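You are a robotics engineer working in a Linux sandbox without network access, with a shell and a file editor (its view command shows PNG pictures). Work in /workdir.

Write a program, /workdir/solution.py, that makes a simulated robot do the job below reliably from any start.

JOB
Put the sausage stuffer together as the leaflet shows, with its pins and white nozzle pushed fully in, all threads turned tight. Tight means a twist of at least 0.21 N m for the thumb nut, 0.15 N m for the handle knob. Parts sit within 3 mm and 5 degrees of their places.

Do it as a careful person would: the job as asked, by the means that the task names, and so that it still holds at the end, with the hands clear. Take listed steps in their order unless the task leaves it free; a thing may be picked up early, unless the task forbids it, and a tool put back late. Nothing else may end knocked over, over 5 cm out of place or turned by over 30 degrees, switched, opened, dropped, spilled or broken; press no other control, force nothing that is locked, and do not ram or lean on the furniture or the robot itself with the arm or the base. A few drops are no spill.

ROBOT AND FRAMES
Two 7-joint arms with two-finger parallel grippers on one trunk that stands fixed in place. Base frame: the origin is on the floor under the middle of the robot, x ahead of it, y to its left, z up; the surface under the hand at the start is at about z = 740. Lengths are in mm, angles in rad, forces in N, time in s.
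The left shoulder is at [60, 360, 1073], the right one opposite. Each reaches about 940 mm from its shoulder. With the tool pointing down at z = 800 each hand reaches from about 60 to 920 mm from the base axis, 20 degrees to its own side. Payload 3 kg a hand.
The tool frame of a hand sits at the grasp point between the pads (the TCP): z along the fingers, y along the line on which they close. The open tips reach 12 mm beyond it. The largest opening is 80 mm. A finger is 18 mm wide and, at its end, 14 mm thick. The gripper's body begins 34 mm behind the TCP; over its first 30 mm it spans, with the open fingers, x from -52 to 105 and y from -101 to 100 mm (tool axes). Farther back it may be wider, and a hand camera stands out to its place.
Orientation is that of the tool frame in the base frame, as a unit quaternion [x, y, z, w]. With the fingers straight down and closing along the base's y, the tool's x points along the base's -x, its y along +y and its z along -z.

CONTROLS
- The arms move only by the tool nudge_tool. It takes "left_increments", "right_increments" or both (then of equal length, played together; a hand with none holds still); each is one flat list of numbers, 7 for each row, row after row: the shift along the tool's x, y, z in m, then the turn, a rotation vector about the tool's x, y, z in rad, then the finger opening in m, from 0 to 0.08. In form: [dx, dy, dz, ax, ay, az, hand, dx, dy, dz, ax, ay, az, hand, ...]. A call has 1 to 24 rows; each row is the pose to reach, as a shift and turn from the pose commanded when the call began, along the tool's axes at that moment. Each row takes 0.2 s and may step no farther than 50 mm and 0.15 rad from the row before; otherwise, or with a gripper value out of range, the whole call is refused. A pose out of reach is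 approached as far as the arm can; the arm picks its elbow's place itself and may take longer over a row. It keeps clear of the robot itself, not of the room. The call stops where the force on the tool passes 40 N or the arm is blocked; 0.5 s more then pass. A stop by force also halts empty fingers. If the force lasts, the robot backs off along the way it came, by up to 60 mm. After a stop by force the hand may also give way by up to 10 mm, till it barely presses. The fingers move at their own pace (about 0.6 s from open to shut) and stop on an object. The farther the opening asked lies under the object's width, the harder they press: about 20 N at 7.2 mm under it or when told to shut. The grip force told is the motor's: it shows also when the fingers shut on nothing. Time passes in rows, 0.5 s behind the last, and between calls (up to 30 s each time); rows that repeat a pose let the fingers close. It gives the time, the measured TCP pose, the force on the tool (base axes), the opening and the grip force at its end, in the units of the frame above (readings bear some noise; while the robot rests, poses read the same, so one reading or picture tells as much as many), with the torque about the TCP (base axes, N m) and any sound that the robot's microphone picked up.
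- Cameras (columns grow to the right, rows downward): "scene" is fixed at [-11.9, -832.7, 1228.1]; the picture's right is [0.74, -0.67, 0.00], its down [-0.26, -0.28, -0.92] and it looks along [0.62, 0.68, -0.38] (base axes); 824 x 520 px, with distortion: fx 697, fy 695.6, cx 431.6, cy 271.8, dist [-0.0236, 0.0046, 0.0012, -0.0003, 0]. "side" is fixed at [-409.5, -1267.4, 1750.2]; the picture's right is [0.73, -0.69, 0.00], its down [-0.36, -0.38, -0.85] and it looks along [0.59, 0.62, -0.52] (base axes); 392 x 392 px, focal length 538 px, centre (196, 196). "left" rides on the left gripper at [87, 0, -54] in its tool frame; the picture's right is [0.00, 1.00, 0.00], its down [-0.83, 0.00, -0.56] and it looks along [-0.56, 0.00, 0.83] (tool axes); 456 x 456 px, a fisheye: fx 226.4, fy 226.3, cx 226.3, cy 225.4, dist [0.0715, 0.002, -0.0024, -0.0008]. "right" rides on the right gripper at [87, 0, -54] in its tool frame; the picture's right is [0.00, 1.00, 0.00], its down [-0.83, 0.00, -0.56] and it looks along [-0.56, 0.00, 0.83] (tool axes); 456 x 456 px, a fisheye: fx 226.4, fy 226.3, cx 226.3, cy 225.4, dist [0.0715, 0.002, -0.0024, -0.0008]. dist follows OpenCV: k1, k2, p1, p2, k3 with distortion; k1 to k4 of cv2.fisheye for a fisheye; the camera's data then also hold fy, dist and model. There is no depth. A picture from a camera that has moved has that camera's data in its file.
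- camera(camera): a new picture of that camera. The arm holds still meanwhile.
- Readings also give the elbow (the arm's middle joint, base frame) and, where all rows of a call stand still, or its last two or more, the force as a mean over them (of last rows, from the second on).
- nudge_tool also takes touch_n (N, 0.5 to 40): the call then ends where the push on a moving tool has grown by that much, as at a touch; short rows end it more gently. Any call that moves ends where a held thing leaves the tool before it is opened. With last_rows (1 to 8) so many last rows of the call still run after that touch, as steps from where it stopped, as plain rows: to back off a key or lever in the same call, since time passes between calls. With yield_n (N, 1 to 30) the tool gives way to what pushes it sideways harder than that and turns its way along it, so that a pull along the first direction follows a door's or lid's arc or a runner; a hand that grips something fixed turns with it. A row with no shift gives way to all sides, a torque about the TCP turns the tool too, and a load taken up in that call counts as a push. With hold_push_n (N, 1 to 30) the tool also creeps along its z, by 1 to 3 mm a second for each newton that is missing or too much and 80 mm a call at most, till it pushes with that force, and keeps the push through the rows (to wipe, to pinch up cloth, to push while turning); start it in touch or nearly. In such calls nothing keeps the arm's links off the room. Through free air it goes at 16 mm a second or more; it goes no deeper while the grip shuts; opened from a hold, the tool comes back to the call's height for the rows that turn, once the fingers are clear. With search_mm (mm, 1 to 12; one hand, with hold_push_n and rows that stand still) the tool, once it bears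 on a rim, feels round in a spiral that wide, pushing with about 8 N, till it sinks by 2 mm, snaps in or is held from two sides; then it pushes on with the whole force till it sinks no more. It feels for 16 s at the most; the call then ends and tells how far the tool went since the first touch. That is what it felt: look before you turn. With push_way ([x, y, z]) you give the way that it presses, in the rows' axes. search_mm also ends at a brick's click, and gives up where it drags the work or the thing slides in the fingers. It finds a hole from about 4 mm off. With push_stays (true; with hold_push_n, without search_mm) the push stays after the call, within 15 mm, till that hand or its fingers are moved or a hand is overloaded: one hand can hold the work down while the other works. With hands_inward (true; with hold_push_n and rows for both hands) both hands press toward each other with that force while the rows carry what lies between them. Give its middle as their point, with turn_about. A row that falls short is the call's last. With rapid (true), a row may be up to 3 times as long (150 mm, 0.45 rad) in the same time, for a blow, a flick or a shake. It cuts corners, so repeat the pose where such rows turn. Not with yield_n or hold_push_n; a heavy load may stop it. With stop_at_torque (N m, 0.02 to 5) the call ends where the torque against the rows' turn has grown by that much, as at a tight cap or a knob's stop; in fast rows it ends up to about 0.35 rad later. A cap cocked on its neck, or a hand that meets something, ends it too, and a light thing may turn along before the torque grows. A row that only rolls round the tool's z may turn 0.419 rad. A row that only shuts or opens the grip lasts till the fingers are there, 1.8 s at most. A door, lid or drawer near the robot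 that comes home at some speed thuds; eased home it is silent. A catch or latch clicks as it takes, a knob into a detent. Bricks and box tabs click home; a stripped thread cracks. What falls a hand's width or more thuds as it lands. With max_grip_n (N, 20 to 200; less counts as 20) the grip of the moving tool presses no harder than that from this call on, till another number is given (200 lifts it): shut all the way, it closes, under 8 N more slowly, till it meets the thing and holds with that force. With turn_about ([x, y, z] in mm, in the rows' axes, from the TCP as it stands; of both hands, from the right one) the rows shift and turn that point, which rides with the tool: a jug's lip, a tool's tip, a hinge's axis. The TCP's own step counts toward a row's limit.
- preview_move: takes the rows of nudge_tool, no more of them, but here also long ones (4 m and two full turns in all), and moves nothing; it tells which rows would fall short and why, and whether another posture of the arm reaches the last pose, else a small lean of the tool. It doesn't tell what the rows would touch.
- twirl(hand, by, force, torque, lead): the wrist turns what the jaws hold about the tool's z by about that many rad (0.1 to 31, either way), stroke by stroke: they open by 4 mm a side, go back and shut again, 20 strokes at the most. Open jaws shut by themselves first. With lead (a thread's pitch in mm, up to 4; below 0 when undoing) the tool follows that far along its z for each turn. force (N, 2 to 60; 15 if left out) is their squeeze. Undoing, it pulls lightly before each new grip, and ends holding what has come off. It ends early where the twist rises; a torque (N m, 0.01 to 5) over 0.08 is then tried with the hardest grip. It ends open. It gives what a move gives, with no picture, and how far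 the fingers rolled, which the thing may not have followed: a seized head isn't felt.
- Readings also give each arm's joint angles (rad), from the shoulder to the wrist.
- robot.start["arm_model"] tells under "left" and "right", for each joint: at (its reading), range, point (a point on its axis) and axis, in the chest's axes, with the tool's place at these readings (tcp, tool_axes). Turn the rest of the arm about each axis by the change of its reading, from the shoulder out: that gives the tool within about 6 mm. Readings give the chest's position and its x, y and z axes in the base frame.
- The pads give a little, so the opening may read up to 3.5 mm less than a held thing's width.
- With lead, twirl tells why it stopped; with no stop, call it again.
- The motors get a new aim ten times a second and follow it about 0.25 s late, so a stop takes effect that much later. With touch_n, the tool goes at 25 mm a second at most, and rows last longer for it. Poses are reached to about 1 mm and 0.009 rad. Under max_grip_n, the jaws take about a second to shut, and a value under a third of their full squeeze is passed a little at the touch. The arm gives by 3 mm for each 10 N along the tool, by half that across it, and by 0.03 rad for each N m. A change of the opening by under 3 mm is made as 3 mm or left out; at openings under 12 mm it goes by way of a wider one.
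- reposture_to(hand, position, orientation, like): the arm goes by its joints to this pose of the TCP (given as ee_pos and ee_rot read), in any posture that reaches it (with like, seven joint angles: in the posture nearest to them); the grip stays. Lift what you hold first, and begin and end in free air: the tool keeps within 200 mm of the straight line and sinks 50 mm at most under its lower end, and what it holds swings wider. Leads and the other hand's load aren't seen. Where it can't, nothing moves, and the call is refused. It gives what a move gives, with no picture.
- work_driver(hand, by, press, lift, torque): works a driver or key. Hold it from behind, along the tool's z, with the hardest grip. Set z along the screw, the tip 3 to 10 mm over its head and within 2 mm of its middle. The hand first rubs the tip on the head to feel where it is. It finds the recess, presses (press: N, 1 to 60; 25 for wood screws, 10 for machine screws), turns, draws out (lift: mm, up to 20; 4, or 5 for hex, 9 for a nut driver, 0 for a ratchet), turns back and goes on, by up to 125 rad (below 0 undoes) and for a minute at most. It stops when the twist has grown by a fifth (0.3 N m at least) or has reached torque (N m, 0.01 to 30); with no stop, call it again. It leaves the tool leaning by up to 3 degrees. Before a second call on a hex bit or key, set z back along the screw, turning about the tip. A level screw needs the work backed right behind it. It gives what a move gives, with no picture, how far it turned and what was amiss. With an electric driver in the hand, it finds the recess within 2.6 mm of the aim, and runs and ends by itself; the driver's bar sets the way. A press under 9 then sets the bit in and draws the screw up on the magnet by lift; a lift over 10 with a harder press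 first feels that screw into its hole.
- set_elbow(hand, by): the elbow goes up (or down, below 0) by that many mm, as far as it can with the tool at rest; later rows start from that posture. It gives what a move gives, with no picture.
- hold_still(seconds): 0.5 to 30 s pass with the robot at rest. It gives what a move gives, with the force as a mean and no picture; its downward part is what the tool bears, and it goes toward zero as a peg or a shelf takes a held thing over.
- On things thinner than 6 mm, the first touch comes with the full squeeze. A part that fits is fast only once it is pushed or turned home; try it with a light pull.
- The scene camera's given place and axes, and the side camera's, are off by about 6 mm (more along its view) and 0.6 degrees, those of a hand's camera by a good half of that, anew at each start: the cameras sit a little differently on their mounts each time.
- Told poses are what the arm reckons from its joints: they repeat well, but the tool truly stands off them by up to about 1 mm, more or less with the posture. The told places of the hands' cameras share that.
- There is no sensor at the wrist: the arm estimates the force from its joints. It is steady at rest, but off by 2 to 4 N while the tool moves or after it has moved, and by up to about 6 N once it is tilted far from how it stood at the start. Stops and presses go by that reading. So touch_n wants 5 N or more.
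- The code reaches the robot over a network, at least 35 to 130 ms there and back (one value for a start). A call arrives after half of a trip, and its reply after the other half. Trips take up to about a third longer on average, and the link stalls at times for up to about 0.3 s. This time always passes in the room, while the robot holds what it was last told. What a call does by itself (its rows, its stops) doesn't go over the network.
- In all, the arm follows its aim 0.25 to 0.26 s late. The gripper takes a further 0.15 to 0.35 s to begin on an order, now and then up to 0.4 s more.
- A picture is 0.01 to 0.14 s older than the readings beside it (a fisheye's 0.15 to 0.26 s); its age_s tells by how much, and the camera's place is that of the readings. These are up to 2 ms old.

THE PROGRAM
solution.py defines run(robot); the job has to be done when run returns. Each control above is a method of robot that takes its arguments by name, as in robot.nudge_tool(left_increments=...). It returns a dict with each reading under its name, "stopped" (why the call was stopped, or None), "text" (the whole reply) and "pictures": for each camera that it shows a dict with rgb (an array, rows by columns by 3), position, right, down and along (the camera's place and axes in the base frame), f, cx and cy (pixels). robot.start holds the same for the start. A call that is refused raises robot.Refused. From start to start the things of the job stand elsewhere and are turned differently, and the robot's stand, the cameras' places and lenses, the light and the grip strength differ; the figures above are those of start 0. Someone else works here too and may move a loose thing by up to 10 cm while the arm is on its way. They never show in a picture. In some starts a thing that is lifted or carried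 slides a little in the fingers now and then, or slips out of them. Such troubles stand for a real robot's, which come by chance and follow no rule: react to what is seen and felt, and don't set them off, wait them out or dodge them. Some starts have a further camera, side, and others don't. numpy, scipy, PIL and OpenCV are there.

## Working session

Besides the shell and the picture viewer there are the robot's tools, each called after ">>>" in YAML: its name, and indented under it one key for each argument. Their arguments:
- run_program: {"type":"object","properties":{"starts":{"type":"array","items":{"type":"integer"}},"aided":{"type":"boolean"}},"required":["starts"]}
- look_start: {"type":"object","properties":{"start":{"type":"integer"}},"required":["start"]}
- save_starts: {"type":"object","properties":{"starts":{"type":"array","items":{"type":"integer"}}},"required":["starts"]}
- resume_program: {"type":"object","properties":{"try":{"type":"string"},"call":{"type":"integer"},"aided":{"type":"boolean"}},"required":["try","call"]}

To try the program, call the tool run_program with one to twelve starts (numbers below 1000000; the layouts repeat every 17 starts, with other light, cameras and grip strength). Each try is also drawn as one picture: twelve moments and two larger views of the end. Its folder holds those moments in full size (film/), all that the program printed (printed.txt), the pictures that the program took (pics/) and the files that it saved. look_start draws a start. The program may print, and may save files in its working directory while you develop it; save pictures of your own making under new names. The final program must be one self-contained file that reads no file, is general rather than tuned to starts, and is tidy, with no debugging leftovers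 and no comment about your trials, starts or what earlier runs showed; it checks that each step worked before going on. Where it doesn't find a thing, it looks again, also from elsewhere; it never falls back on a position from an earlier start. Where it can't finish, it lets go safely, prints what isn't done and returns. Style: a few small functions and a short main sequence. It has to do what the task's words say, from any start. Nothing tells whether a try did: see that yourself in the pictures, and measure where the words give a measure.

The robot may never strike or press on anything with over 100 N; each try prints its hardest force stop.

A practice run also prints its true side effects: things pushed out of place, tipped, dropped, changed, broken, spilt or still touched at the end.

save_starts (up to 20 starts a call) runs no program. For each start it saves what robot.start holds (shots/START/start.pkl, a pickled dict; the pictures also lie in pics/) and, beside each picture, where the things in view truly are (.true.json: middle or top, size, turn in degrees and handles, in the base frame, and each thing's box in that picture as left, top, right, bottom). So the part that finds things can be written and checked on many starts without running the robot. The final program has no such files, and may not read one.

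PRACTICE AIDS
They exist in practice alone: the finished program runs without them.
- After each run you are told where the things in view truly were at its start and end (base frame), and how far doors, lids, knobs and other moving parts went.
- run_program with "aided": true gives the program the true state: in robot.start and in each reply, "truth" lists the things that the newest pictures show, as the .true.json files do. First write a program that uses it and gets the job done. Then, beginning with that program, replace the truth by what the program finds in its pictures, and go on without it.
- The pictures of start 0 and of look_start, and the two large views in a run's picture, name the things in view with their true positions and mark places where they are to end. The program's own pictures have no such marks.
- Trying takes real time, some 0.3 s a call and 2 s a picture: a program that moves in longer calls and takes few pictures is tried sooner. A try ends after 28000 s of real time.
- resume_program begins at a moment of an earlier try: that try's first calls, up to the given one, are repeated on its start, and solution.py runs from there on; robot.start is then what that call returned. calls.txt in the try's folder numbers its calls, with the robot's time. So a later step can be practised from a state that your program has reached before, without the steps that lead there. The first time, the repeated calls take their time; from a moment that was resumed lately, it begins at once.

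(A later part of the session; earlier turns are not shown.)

```bash
cd /workdir && cat src/c_vision.py src/d_bench.py
```

```text
# ---------------------------------------------------------------- pictures

# Mean and spread of log red / green, log green / blue and log brightness, against the wood of the table.
PAINTS = {
    "red": ((0.8, -0.13, -0.9), (0.3, 0.1, 0.6)), "green": ((-0.72, 0.12, -0.75), (0.25, 0.13, 0.6)),
    "blue": ((-0.6, -0.68, -0.55), (0.25, 0.2, 0.6)), "orange": ((0.45, 0.58, -0.45), (0.14, 0.3, 0.6)),
    "yellow": ((0.1, 0.88, -0.5), (0.1, 0.33, 0.6)), "brown": ((0.14, 0.01, -0.62), (0.055, 0.07, 0.35)),
    "white": ((-0.125, -0.2, 0.2), (0.05, 0.07, 0.4)), "black": ((-0.125, -0.215, -1.35), (0.08, 0.1, 0.6)),
    "paper": ((-0.1, -0.18, 0.1), (0.06, 0.07, 0.5)), "steel": ((-0.1, -0.17, -0.3), (0.06, 0.09, 0.9)),
    "metal": ((-0.1, -0.17, -0.3), (0.06, 0.09, 0.9)), "wood": ((0.085, 0.13, -0.2), (0.04, 0.06, 0.3)),
}


class View:
    """A picture of a hand's camera, taken at rest."""

    def __init__(self, arm, picture):
        self.arm, self.tool, self.opening, self.lens = arm, arm.pose, arm.width, picture
        self.hand = Model(*gripper_shapes(arm.width))
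        self.rgb = picture["rgb"].astype(np.float32)
        axes = np.array([picture[k] for k in ("right", "down", "along")]).T
        self.told = twist([*picture["position"], *Rotation.from_matrix(axes).as_rotvec()])

    @property
    def frame(self):
        return self.told @ twist(self.arm.mount)

    def raw_tint(self):
        return np.log(cv2.GaussianBlur(self.rgb, (0, 0), 0.7) + 6) @ np.float32([[1, 0, 1 / 3], [-1, 1, 1 / 3], [0, -1, 1 / 3]])

    def tint(self):
        tint = self.raw_tint() - self.arm.wood
        is_wood = (np.abs(tint) < (0.03, 0.04, 0.5)).all(2)
        return tint - np.float32([0, 0, np.median(np.r_[tint[is_wood, 2], np.zeros(3000)])])

    def silhouette(self, model, T):
        size = self.rgb.shape[0]
        mask, pixels = np.zeros((size, size), np.uint8), 8 * self.project(apply(T, model.cloud)).clip(-size, 2 * size)
        for corners in np.split(pixels.astype(np.int32), model.splits):
            cv2.fillConvexPoly(mask, cv2.convexHull(corners), 1, shift=3)
        return mask

    def unexplained(self, things):
        """1 for the pixels that show neither the hand nor one of these things."""
        size = self.rgb.shape[0]
        mask = cv2.circle(np.zeros((size, size), np.float32), (size // 2, size // 2), int(0.56 * size), 1, -1)
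        for model, T in [(self.hand, self.tool), *((t.model, t.pose) for t in things)]:
            mask *= 1 - self.silhouette(model, T)
        return cv2.erode(mask, np.ones((3, 3)))

    def project(self, points):
        frame = self.frame
        q = (points - frame[:3, 3]) @ frame[:3, :3]
        r = np.hypot(q[..., 0], q[..., 1]) + 1e-9
        angle = np.arctan2(r, q[..., 2])
        bent = angle * np.polyval([*self.lens["dist"][::-1], 1], angle ** 2) / r
        return q[..., :2] * bent[..., None] * [self.lens["f"], self.lens["fy"]] + [self.lens["cx"], self.lens["cy"]]

    def likeness(self, points, paint):
        return likeness(sample(self.tint, self.project(points)[None]), paint)[0]

    def sees(self, points, things):
        eye, size = self.frame[:3, 3], self.rgb.shape[0]
        px = self.project(points) - size / 2
        free = (np.abs(px).max(1) < 0.48 * size) & (np.hypot(*px.T) < 0.55 * size)
        rays = unit(points - eye)
        for T, model in [(self.tool, self.hand), *((t.pose, t.model) for t in things)]:
            middle = apply(T, model.middle) - eye
            near = free & (middle @ middle - (rays @ middle) ** 2 < (model.radius + 5) ** 2)
            if near.any():
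                free[near] = ~model.hides(apply(inv(T), eye), apply(inv(T), points[near]))
        return free

    def edges(self, points, tangents, reach):
        """The strongest edge within reach pixels of each point: its place, its normal and its contrast."""
        px = self.project(points)
        along = unit(self.project(points + 0.1 * tangents) - px)
        normal = along[:, ::-1] * [1, -1]
        s = np.arange(-np.ceil(reach) - 1, np.ceil(reach) + 1.1, 0.5)
        line = px[:, None] + s[:, None] * normal[:, None]
        profile = sum(sample(self.rgb, line + k * along[:, None], cv2.INTER_CUBIC) for k in (-1, 0, 1)) / 3
        contrast = norm(profile[:, 3:-1] - profile[:, 1:-3], axis=2)
        light = np.maximum(profile, 0) ** 2.2
        slope = norm(light[:, 2:] - light[:, :-2], axis=2)
        a, b, c = slope[:, :-2], slope[:, 1:-1], slope[:, 2:]
        contrast *= (b >= a) & (b >= c)
        best = np.argmax(contrast * np.exp(-(s[2:-2] / reach) ** 2), 1)
        a, b, c, contrast = (v[np.arange(len(px)), best] for v in (a, b, c, contrast))
        offset = s[2:-2][best] + 0.25 * np.clip((c - a) / np.maximum(2 * b - a - c, 1e-6), -1, 1)
        return px + offset[:, None] * normal, normal, contrast

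    def pad_edges(self):
        """The borders of the black finger pads: points and tangents."""
        lines = [((8.4, 9.6, -4), (0, 0, 11.5)), ((-6.5, 9.1, -6.3), (13, 0, 0)), ((8.4, 3, 9.2), (0, 4, 0)), ((-9, 2, -6.3), (0, 4, 0))]
        marks = np.array([[np.add(start, (0, self.opening / 2, 0)) + k * np.array(along), along]
                          for start, along in lines for k in np.linspace(0, 1, 8)])
        marks = np.vstack([marks, marks * [1, -1, 1]])
        return apply(self.tool, marks[:, 0]), unit(marks[:, 1]) @ self.tool[:3, :3].T

    def hits(self, points, tangents, within):
        """For each point, from 0 to 1, whether an edge runs right under it."""
        found, _, contrast = self.edges(points, tangents, 2.8 * within)
        return np.clip(contrast / 10, 0, 1) * np.exp(-(norm(found - self.project(points), axis=1) / within) ** 2)


def likeness(tint, paint):
    """How near a tint comes to the paint, from 0 to 1."""
    mean, spread = np.float32(PAINTS[paint])
    return np.exp(-0.5 * (((tint - mean) / spread) ** 2).sum(-1))


def sample(image, pixels, how=cv2.INTER_LINEAR):
    return cv2.remap(image, pixels.astype(np.float32), None, how)


FLAT = (6, 6, 0, 0, 0, 4)


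def visible_outline(view, thing, things):
    """The edge points of a thing that the view shows, in the thing's frame, about two pixels apart."""
    T = thing.pose
    eye = apply(inv(T), view.frame[:3, 3])
    points, tangents = thing.model.outline(eye, max(round(norm(eye - thing.model.middle) / 55) / 2, 1))
    placed = apply(T, points)
    keep = view.sees(placed, things) & (placed[:, 2] > TABLE + 2.5)
    return points[keep], tangents[keep] @ T[:3, :3].T


def jogged(T, v):
    """A pose shifted, and turned on the spot, along the room's axes."""
    return pose(T[:3, 3]) @ twist(v) @ shifted(T, -T[:3, 3])


def fit(views, loose, things, reaches=(4, 3, 2, 1.5, 1.2), mounts=()):
    """Moves things, and camera mounts, till the model's edges lie on the pictures' edges.

    loose gives for each thing how far it may be off: three shifts and three turns, along the tool's axes if it
    is held, along its own if it sits on something, else along the room's."""
    if not loose and not mounts:
        return
    starts = [(thing, thing.place) for thing in loose]
    spread = np.concatenate([np.r_[s[:3], np.radians(s[3:])] for s in loose.values()] + [[3, 3, 3, 0.006, 0.006, 0.006]] * len(mounts))
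    x = np.concatenate([np.zeros(6 * len(loose))] + [arm.mount for arm in mounts])
    free = np.flatnonzero(spread)

    def adopt(values):
        values = values.reshape(-1, 6)
        for (thing, start), v in zip(starts, values):
            thing.place = twist(v) @ start if isinstance(thing.on, Arm) else start @ twist(v) if thing.on else jogged(start, v)
        for arm, v in zip(mounts, values[len(starts):]):
            arm.mount = v.copy()

    def misses(values):
        adopt(values)
        return np.concatenate([((view.project(apply(thing.pose, points)) - found) * normal).sum(1)
                               for view, thing, points, found, normal, _ in marks])

    for reach in reaches:
        marks = [(view, Thing(None, pose()), view.pad_edges()[0], *view.edges(*view.pad_edges(), reach))
                 for view in views if view.arm in mounts]
        for view, thing in itertools.product(views, things):
            if any(thing.rides(other) for other in loose):
                points, tangents = visible_outline(view, thing, things)
                if len(points):
                    marks.append((view, thing, points, *view.edges(apply(thing.pose, points), tangents, reach)))
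        if not marks:
            return
        strength = np.clip(np.concatenate([m[-1] for m in marks]) / 12, 0, 1) ** 2
        miss = misses(x)
        J = np.stack([(misses(x + 1e-4 * spread * (np.arange(len(x)) == i)) - miss) / 1e-4 for i in free], 1)
        step = np.zeros(len(free))
        for _ in range(8):
            weight = strength / (1 + ((miss + J @ step) / (0.35 * reach)) ** 2) ** 2
            step = -np.linalg.solve(J.T @ (J * weight[:, None]) + np.eye(len(free)), J.T @ (weight * miss) + x[free] / spread[free])
        x[free] += step * spread[free]
        adopt(x)


def agreement(views, thing, things, within=0.9):
    """The share of the thing's outline that has an edge right under it, and how many points that rests on."""
    hit, length, count = 0, 1e-9, 0
    for view in views:
        points, tangents = visible_outline(view, thing, things)
        if len(points):
            points = apply(thing.pose, points)
            lengths = norm(view.project(points + tangents) - view.project(points), axis=1)
            lengths *= norm(apply(thing.pose, thing.model.middle) - view.frame[:3, 3])
            hit, length, count = hit + view.hits(points, tangents, within) @ lengths, length + lengths.sum(), count + len(points)
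    return hit / length, count


# ---------------------------------------------------------------- finding things

CELL, LEVEL = 4.0, 8.0
LEDGES = (0, 16, 32, 56, 128, 176)  # heights at which a part may come to lie
TABLE_AREA = np.array([[280, -720], [1120, 480]])


def finer(grid):
    return cv2.resize(grid, None, fx=3, fy=3)


class Colours:
    """How well the paints suit the space over an area of the table, level by level, in all views together."""

    def __init__(self, views, known, area):
        coarse = np.stack(np.meshgrid(*(np.arange(*ends, 3 * CELL) for ends in area.T), indexing="ij"), -1)
        masks = [view.unexplained(known) for view in views]

        @functools.cache
        def images(paint):
            return [np.dstack([likeness(view.tint, paint) * mask, mask]) for view, mask in zip(views, masks)]

        @functools.cache
        def layer(paint, level):
            points = np.dstack([coarse, np.full(coarse.shape[:2], TABLE + (level + 0.5) * LEVEL)])
            total = sum(sample(image, finer(view.project(points))) for view, image in zip(views, images(paint)))
            return np.pad(total[..., 0] / np.maximum(total[..., 1], 1), 80)

        self.grid, self.layer = finer(coarse), layer

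    def mean(self, paint, points):
        """The mean over these points, for every shift of them over the area."""
        cells, (n, m) = np.c_[np.round(points[:, :2] / CELL) + 80, (points[:, 2] - TABLE) // LEVEL].astype(int), self.grid.shape[:2]
        cells = cells[cells[:, 2] >= 0]
        return sum(self.layer(paint, level)[i:i + n, j:j + m] for i, j, level in cells) / max(len(cells), 1)

    def peaks(self, probes, T):
        """The best places for these probes, turned as in T, with their scores."""
        score = np.mean([self.mean(paint, apply(T, inside)) - self.mean(paint, apply(T, around)) for paint, inside, around in probes], 0)
        cells = np.argwhere((score == cv2.dilate(score, np.ones((9, 9)))) & (score > 0.5 * score.max()))
        return [(score[i, j], shifted(T, [*self.grid[i, j], 0])) for i, j in cells]


def guesses(thing, colours, rest, painted):
    """Poses at which the colours suit a thing in this rest, judged by some paints of it and its riders."""
    probes = [t.model.probes(rest @ inv(thing.pose) @ t.pose, paint) for t, paint in painted]
    turns = turnings(thing.kind, rest, int(np.clip(700 / thing.model.radius, 3, 10)))
    return [(score, T @ rest) for turned in turns for score, T in colours.peaks(probes, turned @ inv(rest))]


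def colouring(views, thing, things, layer=0):
    """How well a paint of the thing shows where it is thought to be, and the share of it that the best view has in sight."""
    paint = thing.model.paints[layer]
    inside = apply(thing.pose, thing.model.painting(paint)[0])
    others = [t for t in things if t is not thing and t is not thing.on]
    seen = [view.likeness(inside, paint)[view.sees(inside, others)] for view in views]
    return np.concatenate([*seen, [0]]).mean(), max(map(len, seen)) / len(inside)


def evidence(views, group, things, within=1.0):
    """How strongly the pictures' edges speak for these things being where they are thought to be."""
    share, count = np.array([agreement(views, t, things, within) for t in group]).T
    return (share - 0.2) @ count / (count.sum() + 200) ** 0.5


def try_places(thing, places, views, things, within=1.0):
    """Leaves the thing at the one of these places that suits the pictures best."""
    def rating(place):
        thing.place = place
        return evidence(views, [thing], things, within) * (0.5 + colouring(views, thing, things, -1)[0])

    thing.place = max(places, key=rating)


def find(thing, views, things):
    """Searches the table for a thing that rests in its usual way, and leaves it at the best place."""
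    group = [thing] + [t for t in things if t is not thing and t.rides(thing) and t.kind != "column"]
    others = [t for t in things if not t.rides(thing)]
    reaches = np.geomspace(max(6, thing.model.radius / 25), 1.5, 5)

    def rated(guess, reaches=()):
        thing.put(guess[1])
        nearest = sorted(views, key=lambda view: norm(view.frame[:2, 3] - guess[1][:2, 3]))[:4]
        fit(nearest, {thing: FLAT}, things, reaches)
        return guess[0], thing.pose, guess[0] * evidence(nearest, group, things, 1 if len(reaches) else 2)

    best = guesses(thing, Colours(views, others, TABLE_AREA), rests(thing.kind)[0], [(t, t.model.paints[0]) for t in group])
    best = [guess for guess in sorted(best, key=lambda guess: -guess[0])[:200] if gap_to(others, thing.model, guess[1], 0) > -4]
    best = sorted((rated(guess) for guess in best[:50] if guess[0] > 0.7 * best[0][0]), key=lambda guess: -guess[2])
    thing.put(max((rated(guess, reaches) for guess in best[:8]), key=lambda guess: guess[2], default=(0, thing.pose))[1])
    fit(views, {thing: FLAT}, things, (2, 1.5))


def lookalikes(part, things):
    """The other things that have a colour like one of the part's."""
    return [t for t in things if t is not part and any(
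        a == "paper" or likeness(np.float32(PAINTS[a][0]), b) > 0.1 for a in t.model.paints for b in part.model.paints)]


def fallen_guesses(part, views, things, area):
    """Poses in any rest, on the table or on other things, at which the colours suit the part; the best first."""
    colours, others = Colours(views, lookalikes(part, things), area), [t for t in things if t is not part]
    ways = [shifted(rest, height * UP) for rest in rests(part.kind) for height in LEDGES]
    found = (guess for way in ways for guess in guesses(part, colours, way, [(part, paint) for paint in part.model.paints]))
    for _, T in sorted(found, key=lambda guess: -guess[0])[:2000]:
        if -10 < gap_to(others, part.model, T, 12) < (np.inf if clearance(part.model, T) < 1 else 12):
            yield T


def climb(rating, T, middle, axes):
    """Shifts a pose, and turns it about a middle, in ever smaller steps while its rating grows."""
    best, scale = rating(T), 1
    for _ in range(80):
        steps = [sign * scale * (4 if axis < 3 else 0.15) * np.eye(6)[axis] for axis in axes for sign in (-1, 1)]
        score, P = max(((rating(P), P) for P in (jogged(T @ pose(middle), v) @ pose(-middle) for v in steps)), key=lambda pair: pair[0])
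        best, T, scale = (score, P, scale) if score > best else (best, T, scale / 2)
        if scale < 0.05:
            break
    return best, T


def match(part, views, things, poses):
    """Leaves the part where its silhouette covers its colours best. Returns how well they fill it, from -1 to 1."""
    model, others = part.model, [t for t in things if t is not part]
    masks = [view.unexplained(lookalikes(part, things)) for view in views]
    patches = [np.tanh(6 * np.max([likeness(view.tint, paint) for paint in model.paints], 0) ** 0.5 - 2.5) * mask for view, mask in zip(views, masks)]

    def covered(T, images=patches):
        shadows = [view.silhouette(model, T) for view in views]
        return sum(cv2.mean(image, shadow)[0] * cv2.countNonZero(shadow) for image, shadow in zip(images, shadows))

    poses = sorted(poses, key=covered, reverse=True)
    flat = [climb(covered, T, model.middle, (0, 1, 5)) for T in [T for T in poses if clearance(model, T) < 1][:12]]
    free = [climb(covered, T, model.middle, range(6)) for T in poses[:8]]
    free = [(score / 1.05, T) for score, T in free if clearance(model, T) > -3 and -6 < gap_to(others, model, T, 5) < 5]
    part.put(max(flat + free, key=lambda pair: pair[0], default=(0, part.pose))[1])
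    return covered(part.pose) / (covered(part.pose, masks) + 100)


def table_tint(views):
    points = np.array(list(itertools.product(range(500, 900, 10), range(-550, 350, 10), [TABLE])))
    return np.median(np.vstack([sample(view.raw_tint(), view.project(points[view.sees(points, [])])[None])[0] for view in views]), 0)


def find_pads(views):
    """Sets the mount of these views' camera roughly, by where the black finger pads stand out."""
    view, brightness = views[0], np.mean([view.raw_tint()[..., 2] for view in views], 0)

    def contrast(shift):
        view.arm.mount = np.r_[shift, 0.0, 0.0, 0.0]
        borders = view.project(view.pad_edges()[0]).reshape(2, -1, 2)
        out = 3 * unit(borders - borders.mean(1, keepdims=True))
        return (sample(brightness, borders + out) - sample(brightness, borders - out)).mean() - (norm(shift) / 40) ** 2

    contrast(max(itertools.product(np.arange(-12, 13, 1.2), np.arange(-12, 13, 1.2), range(-18, 19, 3)), key=contrast))


# ---------------------------------------------------------------- getting about

class Bench:
    """The arms, and what is known of the things on the table."""

    def __init__(self, robot):
        self.robot, self.arms = robot, [Arm(robot, side) for side in ("right", "left")]
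        self.things = [Thing(kind, pose()) for kind in ON_THE_TABLE]
        self.things += [Thing(kind, place, *self.all("holder")) for kind, place in HOLDER_LOAD]
        self.edge = self.handled = None

    def all(self, kind):
        return [t for t in self.things if t.kind == kind]

    @property
    def base(self):
        return self.things[0]

    def with_things(self, things):
        bench = copy.copy(self)
        bench.things = things
        return bench

    def seated(self, seat):
        return next((t for t in self.all(seat.kind) if t.on is self.base and norm(t.place[:3, 3] - seat.place[:3, 3]) < 15), None)

    def undone(self):
        return [seat for seat in SEATS if not (self.seated(seat) and self.seated(seat).done)]

    def loose(self):
        return [t for t in self.things if t.kind in GRIPS and not t.rides(self.base)]

    def load(self, arm):
        return [t for t in self.things if t.rides(arm)]

    def room(self, arm, T, opening, ignore=(), most=30.0):
        """How far the arm at pose T, with its load, stays from the table and the things on it."""
        load = self.load(arm)
        bodies = [(hand_model(round(arm.width if load else opening)), T)] + [(t.model, T @ inv(arm.pose) @ t.pose) for t in load if t not in ignore]
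        forearm, base = arm.forearm(T), self.base
        most = min(most, forearm[:, 2].min() - 90 - TABLE, *(3 * clearance(model, P) for model, P in bodies))
        for thing in self.things:
            if most > 0 and thing not in load and thing not in ignore:
                back, doubt = inv(thing.pose), 0 if thing.rides(base) or thing.kind == "holder" else 5
                if norm(apply(back, forearm) - thing.model.middle, axis=1).min() < thing.model.radius + 110:
                    most = min(most, thing.model.distance(apply(back, forearm)).min() - 75)
                for model, P in bodies:
                    most = thing.model.gap(model, back @ P, most + doubt) - doubt
        return most

    def route(self, arm, goal):
        """Waypoints to the goal: straight if that is free, else over the things and the other arm."""
        ends, other = (arm.pose, goal), self.arms[arm is self.arms[0]]
        is_far = norm(goal[:2, 3] - arm.pose[:2, 3]) > 100 and not self.load(arm)

        def room(T):
            return min(self.room(arm, T, arm.opening), arm.gap(T, other, other.pose))

        def shortfall(T):
            wanted = min(22, *(least + 0.15 * norm(T[:2, 3] - end[:2, 3]) for least, end in zip(rooms, ends)))
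            return max(wanted - room(T), 50 * (arm.strain(T) - 1.05))

        rooms, tried = [room(T) - 2 for T in ends], []
        for height in range(int(TABLE + 300 if is_far else min(T[2, 3] for T in ends)), 1300, 40):
            for corners in (ends, map(upright, ends)):
                way = [shifted(T, UP * max(height - T[2, 3], 0)) for T in corners]
                span = way[1][:3, 3] - way[0][:3, 3]
                if norm(span) > 250:
                    way[1:1] = upright(shifted(way[0], 0.2 * span)), upright(shifted(way[1], -0.2 * span))
                way = [*(arm.within_reach(T) for T in way), goal]
                tried.append((max(shortfall(T) for a, b in zip((arm.pose, *way), way) for T in arm.line(a, b, 25)), way))
                if tried[-1][0] <= 0:
                    return way
        worst, way = cheapest(tried) or (np.inf, None)
        if worst > 15:
            raise Trouble("no free way for the %s arm" % arm.side)
        return way

    def travel(self, arm, goal):
        arm.move(*self.route(arm, goal), step=25 if self.load(arm) else 40)

    def park(self, arm):
        if norm(arm.pose[:3, 3] - arm.home[:3, 3]) > 20:
            self.travel(arm, arm.home)
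        if arm.wound_up():
            arm.unwind()

    def turn_to(self, arm, opening):
        """Gives this arm the table to itself."""
        for other in self.arms:
            if other is not arm or arm.wound_up():
                self.park(other)
        arm.opening = opening

    def look(self, arm):
        arm.read(self.robot.hold_still(seconds=0.6))
        return View(arm, self.robot.camera(camera=arm.side)["pictures"][arm.side])

    def look_from(self, arm, T):
        self.travel(arm, T)
        return self.look(arm)

    def look_from_above(self, arm, T, height):
        poses = [arm.within_reach(shifted(P, UP * h)) for P in (upright(T), T) for h in range(height, 400, 30)]
        return self.look_from(arm, next((P for P in poses if arm.strain(P) < 1 and self.room(arm, P, arm.opening) > 25), poses[-1]))
```

```bash
cd /workdir && cat src/e_grips.py src/f_plan.py
```

```text
# ---------------------------------------------------------------- how parts are held and where they go

class Grip:
    """The tool's pose in the part's frame, the part's width there, and how little this grip is liked."""

    def __init__(self, tool, width, cost=0.0, spare=24):
        self.tool, self.width, self.cost, self.opening = tool, width, cost, min(max(width + spare, 30), 80)


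def grips(at, yaws, tilts, width, frame=np.eye(4), cost=0):
    """Grips at a point of a part that stands, or that lies as in frame; the first tilt is the best."""
    return [Grip(inv(frame) @ tool_pose(at, yaw, tilt), width, cost + abs(tilt - tilts[0]) / 8) for yaw in yaws for tilt in tilts]


def turning_grip(kind, rest, along, width, above=0.0, yaw=-90):
    """A flat grip on a part that lies in an unusual rest. Tipping the hand the other way turns the part by a quarter."""
    T = rests(kind)[rest]
    at = apply(T, UP * along) + UP * above
    return [Grip(inv(T) @ tool_pose((*at[:2], max(at[2], TABLE + 16)), yaw, -50), width, 6)]


def low_grips(places, width, leans):
    """Grips along a flat part with the fingertips just over the table. The hand may lean sideways to reach farther."""
    found = []
    for x, yaw, tilt, lean in itertools.product(places, (0, 180), (0, 20, -20), leans):
        T = tool_pose((x, 0, 0), yaw, tilt) @ pose((0, 0.35 * lean, 0), roll=lean)
        lowest = apply(T, hand_model(width + 16).cloud)[:, 2].min()
        found.append(Grip(shifted(T, UP * (1.2 - lowest)), width, abs(lean) + abs(tilt) / 8, 16))
    return found


GRIPS = {
    "yellow nozzle": grips((0, 0, 86), [0], (0, -20, 20), 14.5) + grips((0, 0, 75), [0], (40, -40), 16, cost=4)
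    + turning_grip("yellow nozzle", 1, 75, 16),
    "column": grips((0, 0, 145), [0], (0, 15, -15), 14) + grips((0, 0, 145), [90], (0, 15, -15), 20)
    + turning_grip("column", 1, 143, 20) + turning_grip("column", 2, 143, 14),
    "pin": grips((0, -26, 8.5), [90], (24, 29), 18, LYING),
    "barrel": [g for a in (0, 15, 30) for side in (-1, 1)
               for g in grips(apply(pose(yaw=a * side), (0, -41.5, 88)), [a * side + 90 - 90 * side], (0, 15, -15), 3)],
    "white nozzle": grips((0, -60, 2.5), [90], (0, 10), 20.5, LYING) + grips((0, -46, 3.5), [90], (22,), 21.5, LYING, 2),
    "plunger": grips((0, 0, 188), [0], (0, -20), 14),
    "cover": grips((0, 0, 28), [0], (-50, -46, -54), 30),
    "bar": grips((38, 0, 13.5), [0], (0,), 32),
    "nut": grips((0, 0, 18), [0], (0,), 30),
    "handle": grips((0, 0, 14), [0], (0,), 26),
    "knob": grips((0, 0, 18), [0], (0,), 26.5),
}
# Grips that serve only to move a part on the table or to turn it over.
SPARE_GRIPS = {
    "pin": grips((0, -17, 6), [90, -90], (0,), 18, LYING) + grips((0, -17, 8.5), [90, -90], (-25,), 18, LYING)
    + grips((0, 0, 7.5), [0, 180], (0, 15), 59, LYING, 8) + turning_grip("pin", 1, 14, 18),
    "white nozzle": grips((0, -50, 2.5), [-90], (0,), 21, LYING),
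    "cover": grips((0, 0, 26), [0], (0, -25), 30),
    "bar": grips((0, 0, 14), [0], (0,), 32),
    "nut": grips((0, 0, 18), [0], (-25, 25), 30) + turning_grip("nut", 2, 17, 30) + turning_grip("nut", 3, 5, 30),
    "knob": grips((0, 0, 18), [0], (-25, 25), 26.5) + turning_grip("knob", 1, 17, 26.5) + turning_grip("knob", 2, 7, 26.5),
    "handle": grips((0, 0, 16), [0], (-25, 25), 26),
}
# Grips for sliding a long part over the table.
SLIDE_GRIPS = {"bar": low_grips((45, 70, 92), 32, (0, 5, -5, 8, -8)), "handle": low_grips((0, 30), 26, (0, 7, -7, 12, -12))}
# Grips for pushing a part home that is already in its hole.
PUSH_GRIPS = {"pin": grips((0, -29, 4), [90], (33, 28), 18, LYING), "white nozzle": GRIPS["white nozzle"]}

# A part goes onto its host against its own z, over the stroke. Within the slack of home, it has passed all that can
# stop it. Some are let go short of home, to be pushed or screwed on.
Seat = collections.namedtuple("Seat", "kind host place stroke slack short torque", defaults=(0, 0))
SEATS = [
    Seat("yellow nozzle", None, pose((67.4, 50, 16)), 29, 10),
    *(Seat("column", None, pose((x, 0, 16)), 40, 8) for x in (-88, 88)),
    *(Seat("pin", None, pose((x, -10.6, 40.5)) @ LYING, 32, 5, 7) for x in (-88, 88)),
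    Seat("barrel", None, pose((0, -0.5, 16)), 20, 5),
    Seat("white nozzle", "barrel", pose((0, -47.5, 40.5)) @ LYING, 25, 5, 1.5),
    Seat("plunger", "barrel", pose((0, 0, 20)), 111, 6),
    Seat("cover", "plunger", pose((0, 0, 123)), 117, 5),
    Seat("bar", "plunger", pose((0, 0, 166)), 74, 5),
    *(Seat("nut", "column", pose((x, 0, 178)), 14, 3.5, 7, 0.21) for x in (-88, 88)),
    Seat("handle", "plunger", pose((0, 0, 210)), 30, 5),
    Seat("knob", "plunger", pose((0, 0, 226)), 14, 3.5, 7, 0.15),
]
PITCH = 1.25


# ---------------------------------------------------------------- planning

Hold = collections.namedtuple("Hold", "cost arm grip place tool")
Move = collections.namedtuple("Move", "cost part pick put seat")
Drag = collections.namedtuple("Drag", "cost thing arm tool opening shift slack")
Strokes = collections.namedtuple("Strokes", "cost arm tool sweep steady")
MIDDLE = np.array([560, 0, TABLE])  # where both hands reach
DETOUR = 100  # the cost of having to put a part down once more


def cheapest(options):
    return min((o for o in options if o and o[0] < np.inf), key=lambda o: o[0], default=None)


def discomfort(bench, arm, poses, opening, ignore=(), limit=np.inf):
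    """The cost of going through these poses; infinite where the arm would not reach or would touch something."""
    cost = max(map(arm.effort, poses))
    for T in poses:
        room = bench.room(arm, T, opening, ignore, 20) if cost < limit else 0
        cost += (40 / room - 2) / len(poses) if room >= 3 else np.inf
    return cost


def lifting(T):
    return [shifted(T, UP * height) for height in (0, 25, 50)]


def holds(bench, part, place, pairs, motion=lifting, leans=(0,)):
    """For each pair of an arm and a grip that can, the easiest way to go through a motion with the part at a place."""
    spins = [place @ pose(yaw=yaw) for yaw in range(0, 360, PERIODS.get(part.kind, 15))]
    for arm, grip in pairs:
        best = Hold(np.inf, arm, grip, None, None)
        options = [(P, P @ grip.tool @ pose(pitch=lean), lean) for P in spins for lean in leans if (P @ grip.tool)[2, 2] < -0.4]
        for P, T, lean in sorted(options, key=lambda option: abs(option[2]) + arm.effort(option[1])):
            cost = abs(lean) + discomfort(bench, arm, motion(T), grip.opening, [part], best.cost - abs(lean))
            best = Hold(cost, arm, grip, P, T) if cost < best.cost else best
        if best.cost < np.inf:
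            yield best


def best_of(found, count):
    return sorted(found, key=lambda hold: hold.cost + hold.grip.cost)[:count]


def pairs_of(found):
    return {(hold.arm, hold.grip): hold for hold in found}


def pick_holds(bench, part, place=None):
    pairs = itertools.product(bench.arms, GRIPS[part.kind] + SPARE_GRIPS.get(part.kind, []))
    return holds(bench, part, part.pose if place is None else place, pairs)


def seat_holds(bench, seat):
    place = bench.base.pose @ seat.place

    def motion(T):
        poses = [shifted(T, place[:3, 2] * left) for left in np.linspace(seat.short, seat.stroke + 12, 3)]
        return poses + [poses[0] @ pose(yaw=yaw) for yaw in (30, 60) if seat.torque]

    return holds(bench, Thing(seat.kind, place), place, itertools.product(bench.arms, GRIPS[seat.kind]), motion)


def push_hold(bench, seat):
    place = bench.base.pose @ seat.place
    found = holds(bench, bench.seated(seat) or Thing(seat.kind, place), place, itertools.product(bench.arms, PUSH_GRIPS[seat.kind]))
    return cheapest(hold._replace(cost=hold.cost + hold.grip.cost) for hold in found)


def strokes(bench, seat):
    """How a nut is turned, or the knob while the other hand steadies the handle."""
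    base, grip, right, left = bench.base.pose, GRIPS[seat.kind][0], *bench.arms

    def option(arm, yaw, sweep, steady=None):
        T = base @ seat.place @ pose(UP * 3, yaw) @ grip.tool
        poses = [shifted(T, 45 * UP)] + [T @ pose(yaw=yaw) for yaw in np.linspace(0, sweep, 7)]
        cost = 90 / sweep + discomfort(bench, arm, poses, 40, [bench.seated(seat)])
        if steady:
            cost += discomfort(bench, steady[0], [steady[1], steady[1] @ pose(-45 * UP)], 44, bench.all("handle"))
            cost += np.inf if norm(arm.forearm(T)[:, None] - steady[0].forearm(steady[1]), axis=2).min() < 160 else 0
        return Strokes(cost, arm, T, sweep, steady)

    if seat.kind == "nut":
        return cheapest(option(arm, yaw, sweep) for arm in bench.arms for yaw in np.arange(0, 360, 22.5) for sweep in (135, 90))
    return cheapest(option(arm, end + yaw, sweep, (other, base @ pose(yaw=end) @ tool_pose((43, 0, 219), 180, 67)))
                    for arm, other in ((right, left), (left, right)) for end in (0, 180)
                    for yaw, sweep in ((45, 90), (45, 45), (22.5, 45), (0, 45)))


def is_open(bench, seat):
    """Whether the hands can do all that this seat needs."""
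    return any(seat_holds(bench, seat)) and (seat.kind != "pin" or push_hold(bench, seat)) and (not seat.torque or strokes(bench, seat))


def stages(bench, base_pose):
    """Each seat that is still empty, with the bench as it will be at its turn, less the loose parts."""
    base, placed = Thing("base", base_pose), []
    for seat in SEATS:
        if not bench.seated(seat):
            yield seat, bench.with_things([base, *placed, *bench.all("holder"), *bench.all("leaflet")])
        placed.append(Thing(seat.kind, seat.place, base))


def stage_of(bench, part):
    return next(stage for stage in stages(bench, bench.base.pose) if stage[0].kind == part.kind)


def direct(bench, part, seat):
    puts = pairs_of(seat_holds(bench, seat))
    return cheapest(Move(pick.cost + pick.grip.cost + puts[key].cost, part, pick, puts[key], seat)
                    for key, pick in pairs_of(holds(bench, part, part.pose, puts)).items())


def free_spots(bench, part, away):
    """Places on the table that are clear of other things, and well away from some points; the best first."""
    reach = part.model.half.min()
    spots = np.array(list(itertools.product(np.arange(bench.edge + reach + 20, 800, 25), range(-600, 360, 25), [TABLE + 10])))
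    gaps = [t.model.distance(apply(inv(t.pose), spots)) - (30 if t.model.half[2] > 40 else 0) for t in bench.things if t is not part]
    gaps = np.min(gaps + [norm(spots[:, :2] - point[:2], axis=1) - 190 for point in away], 0) - reach
    merit = np.where(gaps > 18, np.minimum(gaps, 90) - 0.1 * norm(spots - MIDDLE, axis=1), -np.inf)
    while merit.max() > -np.inf:
        spot = spots[merit.argmax()]
        merit[norm(spots - spot, axis=1) < 55] = -np.inf
        yield spot * [1, 1, 0]


def gap_round(bench, thing, place, most):
    """How near the thing would come to others at this place."""
    return gap_to([t for t in bench.things if not t.rides(thing) and t is not thing.on], thing.model, place, most)


def lies_free(bench, part, place):
    return apply(place, part.model.cloud)[:, 0].min() > bench.edge and gap_round(bench, part, place, 18) >= 18


def transfer(bench, part, away=(), held=None):
    """A move of the part to a place on the table from which it can go to its seat, or that is a step towards that."""
    seat, later = stage_of(bench, part)
    goals, ways = pairs_of(seat_holds(later, seat)), rests(part.kind)
    picks = pairs_of([held] if held else best_of(pick_holds(bench, part), 12))
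    now = int(np.argmin([abs(T[2, 2] - part.pose[2, 2]) for T in ways]))
    both = later.with_things(later.things + bench.loose())

    def move_to(place, rank):
        leans = (0, 13, -13, 26, -26) if held else (0,) if rank == now else (0, 13)
        puts = pairs_of(holds(bench, part, place, picks, lambda T: lifting(shifted(T, UP * (3 if held else 0))), leans))
        move = cheapest(Move(put.cost + put.grip.cost + picks[key].cost, part, picks[key], put, None) for key, put in puts.items())
        onward = (hold.cost + hold.grip.cost + goals[hold.arm, hold.grip].cost for hold in holds(both, part, place, goals))
        return move and move._replace(cost=move.cost + min(onward, default=DETOUR * (1 + rank) + norm(place[:3, 3] - MIDDLE) / 10))

    moves = []
    for spot in itertools.islice(free_spots(bench, part, away), 60 * bool(picks)):
        places = [(shifted(T, spot), rank) for rank, rest in enumerate(ways[:now + 1]) for T in turnings(part.kind, rest, 30)]
        moves.append(cheapest(move_to(place, rank) for place, rank in places if lies_free(bench, part, place)))
        if sum(move.cost < 40 for move in moves if move) >= 3:
            break
    return cheapest(moves)


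def drag(bench, thing, contact, shift, slack, tilts=(0,), ignore=()):
    """The easiest way for closed fingers to come down at the contact, take up the slack and push the thing by the shift."""
    def option(arm, T):
        cost = discomfort(bench, arm, lifting(T), 0, ignore)
        cost += discomfort(bench, arm, [shifted(T, k * (shift + slack * unit(shift))) for k in (0.5, 1)], 0, [thing], 50 - cost)
        return Drag(cost, thing, arm, T, 0, shift, slack)

    return cheapest(option(arm, tool_pose(contact + UP * abs(tilt) / 10, heading(shift) + yaw, tilt))
                    for arm in bench.arms for yaw in range(0, 360, 15) for tilt in tilts)


def slide(bench, part, hold, shift):
    """The move that slides a part by the shift in this hold."""
    poses = [shifted(hold.tool, shift / 2), *lifting(shifted(hold.tool, shift))]
    cost = hold.cost + hold.grip.cost + discomfort(bench, hold.arm, poses, hold.grip.opening, [part])
    return Drag(cost, part, hold.arm, hold.tool, hold.grip.opening, shift, 0)


def drag_free(bench, part, depth):
    """The first of so many drags that take a low part to where a hand can grip it."""
    later, others = stage_of(bench, part)[1], [t for t in bench.things if t is not part]
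    middle, is_low = apply(part.pose, part.model.middle), apply(part.pose, part.model.cloud)[:, 2].max() < TABLE + 45
    pinches = best_of(holds(bench, part, part.pose, itertools.product(bench.arms, SLIDE_GRIPS.get(part.kind, []))), 6)

    def option(way, length):
        places = [shifted(part.pose, k * length * way) for k in (0.3, 0.6, 0.8, 1)]
        if min(gap_round(bench, part, P, 6) for P in places) >= 6 and (depth > 1 or all(any(pick_holds(later, part, P)) for P in places[2:])):
            behind = next(k for k in range(200) if part.model.distance(apply(inv(part.pose), [middle - k * way]))[0] > 28)
            contact, moved = [*(middle - behind * way)[:2], TABLE + 15], Thing(part.kind, places[-1])
            move = (cheapest(slide(bench, part, hold, length * way) for hold in pinches)
                    or drag(bench, part, contact, length * way, 15, (0, 15, 28, -16, -28)))
            return move and (depth == 1 or drag_free(bench.with_things(others + [moved]), moved, depth - 1)) and move

    for length in (35, 55, 80, 110, 145) if part.on is None and is_low else ():
        move = cheapest(option(pose(yaw=heading(part.pose[:, 0]) + yaw)[:3, 0], length) for yaw in range(0, 360, 18))
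        if move:
            return move


def in_the_way(bench, point, possible):
    """The loose part near a point that keeps something from being possible."""
    near = sorted(bench.loose(), key=lambda t: t.model.distance(apply(inv(t.pose), [point + UP * 60]))[0])[:6]
    for count in range(len(near)):
        for blocker in near[count:]:
            if possible(bench.with_things([t for t in bench.things if t is not blocker and t not in near[:count]])):
                return blocker


def put_aside(bench, part, away, depth=3):
    """A move that takes the part away from these points, or that makes it possible to pick it."""
    if part and depth:
        return transfer(bench, part, away) or put_aside(
            bench, in_the_way(bench, part.pose[:3, 3], lambda fewer: part in fewer.things and any(pick_holds(fewer, part))),
            [*away, part.pose[:3, 3]], depth - 1) or drag_free(bench, part, 1) or drag_free(bench, part, 2)


def base_move(bench):
    """If some seat is out of reach: a move that clears the base's way, or the drag by its ring to a better place."""
    base = bench.base
    fixed = bench.with_things([t for t in bench.things if t not in bench.loose()])
    for shift in sorted(map(np.array, itertools.product(range(-270, 91, 30), range(-210, 211, 30), [0])), key=norm):
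        path = [shifted(base.pose, k * shift) for k in np.linspace(0.25, 1, 4)]
        if shift.any() and (path[-1][0, 3] < bench.edge + 75 or min(gap_round(fixed, base, P, 12) for P in path) < 12):
            continue
        if all(is_open(later, seat) for seat, later in stages(bench, path[-1])):
            if not shift.any():
                return None
            contact = base.pose[:3, 3] + 24 * unit(shift) + UP * 29.5
            dragging = functools.partial(drag, thing=base, contact=contact, shift=shift, slack=12, ignore=[base])
            blocker = next((t for t in bench.loose() if min(t.model.gap(base.model, inv(t.pose) @ P, 20) for P in path) < 20), None)
            blocker = blocker or not dragging(bench) and in_the_way(bench, contact, dragging)
            move = put_aside(bench, blocker, [P[:3, 3] for P in path]) if blocker else dragging(bench)
            if move:
                return move


def early_move(bench):
    """A move that rescues a part which the growing stuffer would hem in."""
    for part in bench.loose():
        if not any(pick_holds(stage_of(bench, part)[1], part)):
            move = put_aside(bench, part, [bench.base.pose[:3, 3]])
            if move:
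                return move


def hand_over(bench, part):
    """The part's transfer; where the room for a good one is lacking, a move that makes such room."""
    def is_good(move):
        return move and move.cost < DETOUR

    move = transfer(bench, part)
    if move and not is_good(move):
        blocker = in_the_way(bench, MIDDLE, lambda fewer: part in fewer.things and is_good(transfer(fewer, part)))
        return put_aside(bench, blocker, [MIDDLE]) or move
    return move


def seat_move(bench, seat):
    """The move that fills the seat, or one that prepares for that."""
    parts, middle = [t for t in bench.loose() if t.kind == seat.kind], bench.base.pose[:3, 3]
    if not is_open(bench, seat):
        place = (bench.base.pose @ seat.place)[:3, 3]
        return put_aside(bench, in_the_way(bench, place, lambda fewer: is_open(fewer, seat)), [middle, place])
    return (cheapest(direct(bench, part, seat) for part in parts) or cheapest(hand_over(bench, part) for part in parts)
            or cheapest(put_aside(bench, part, [middle]) for part in parts))


def next_move(bench, seat):
    move = base_move(bench) or early_move(bench) or seat_move(bench, seat)
    if not move:
        raise Trouble("no way to bring the %s to its place" % seat.kind)
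    return move
```

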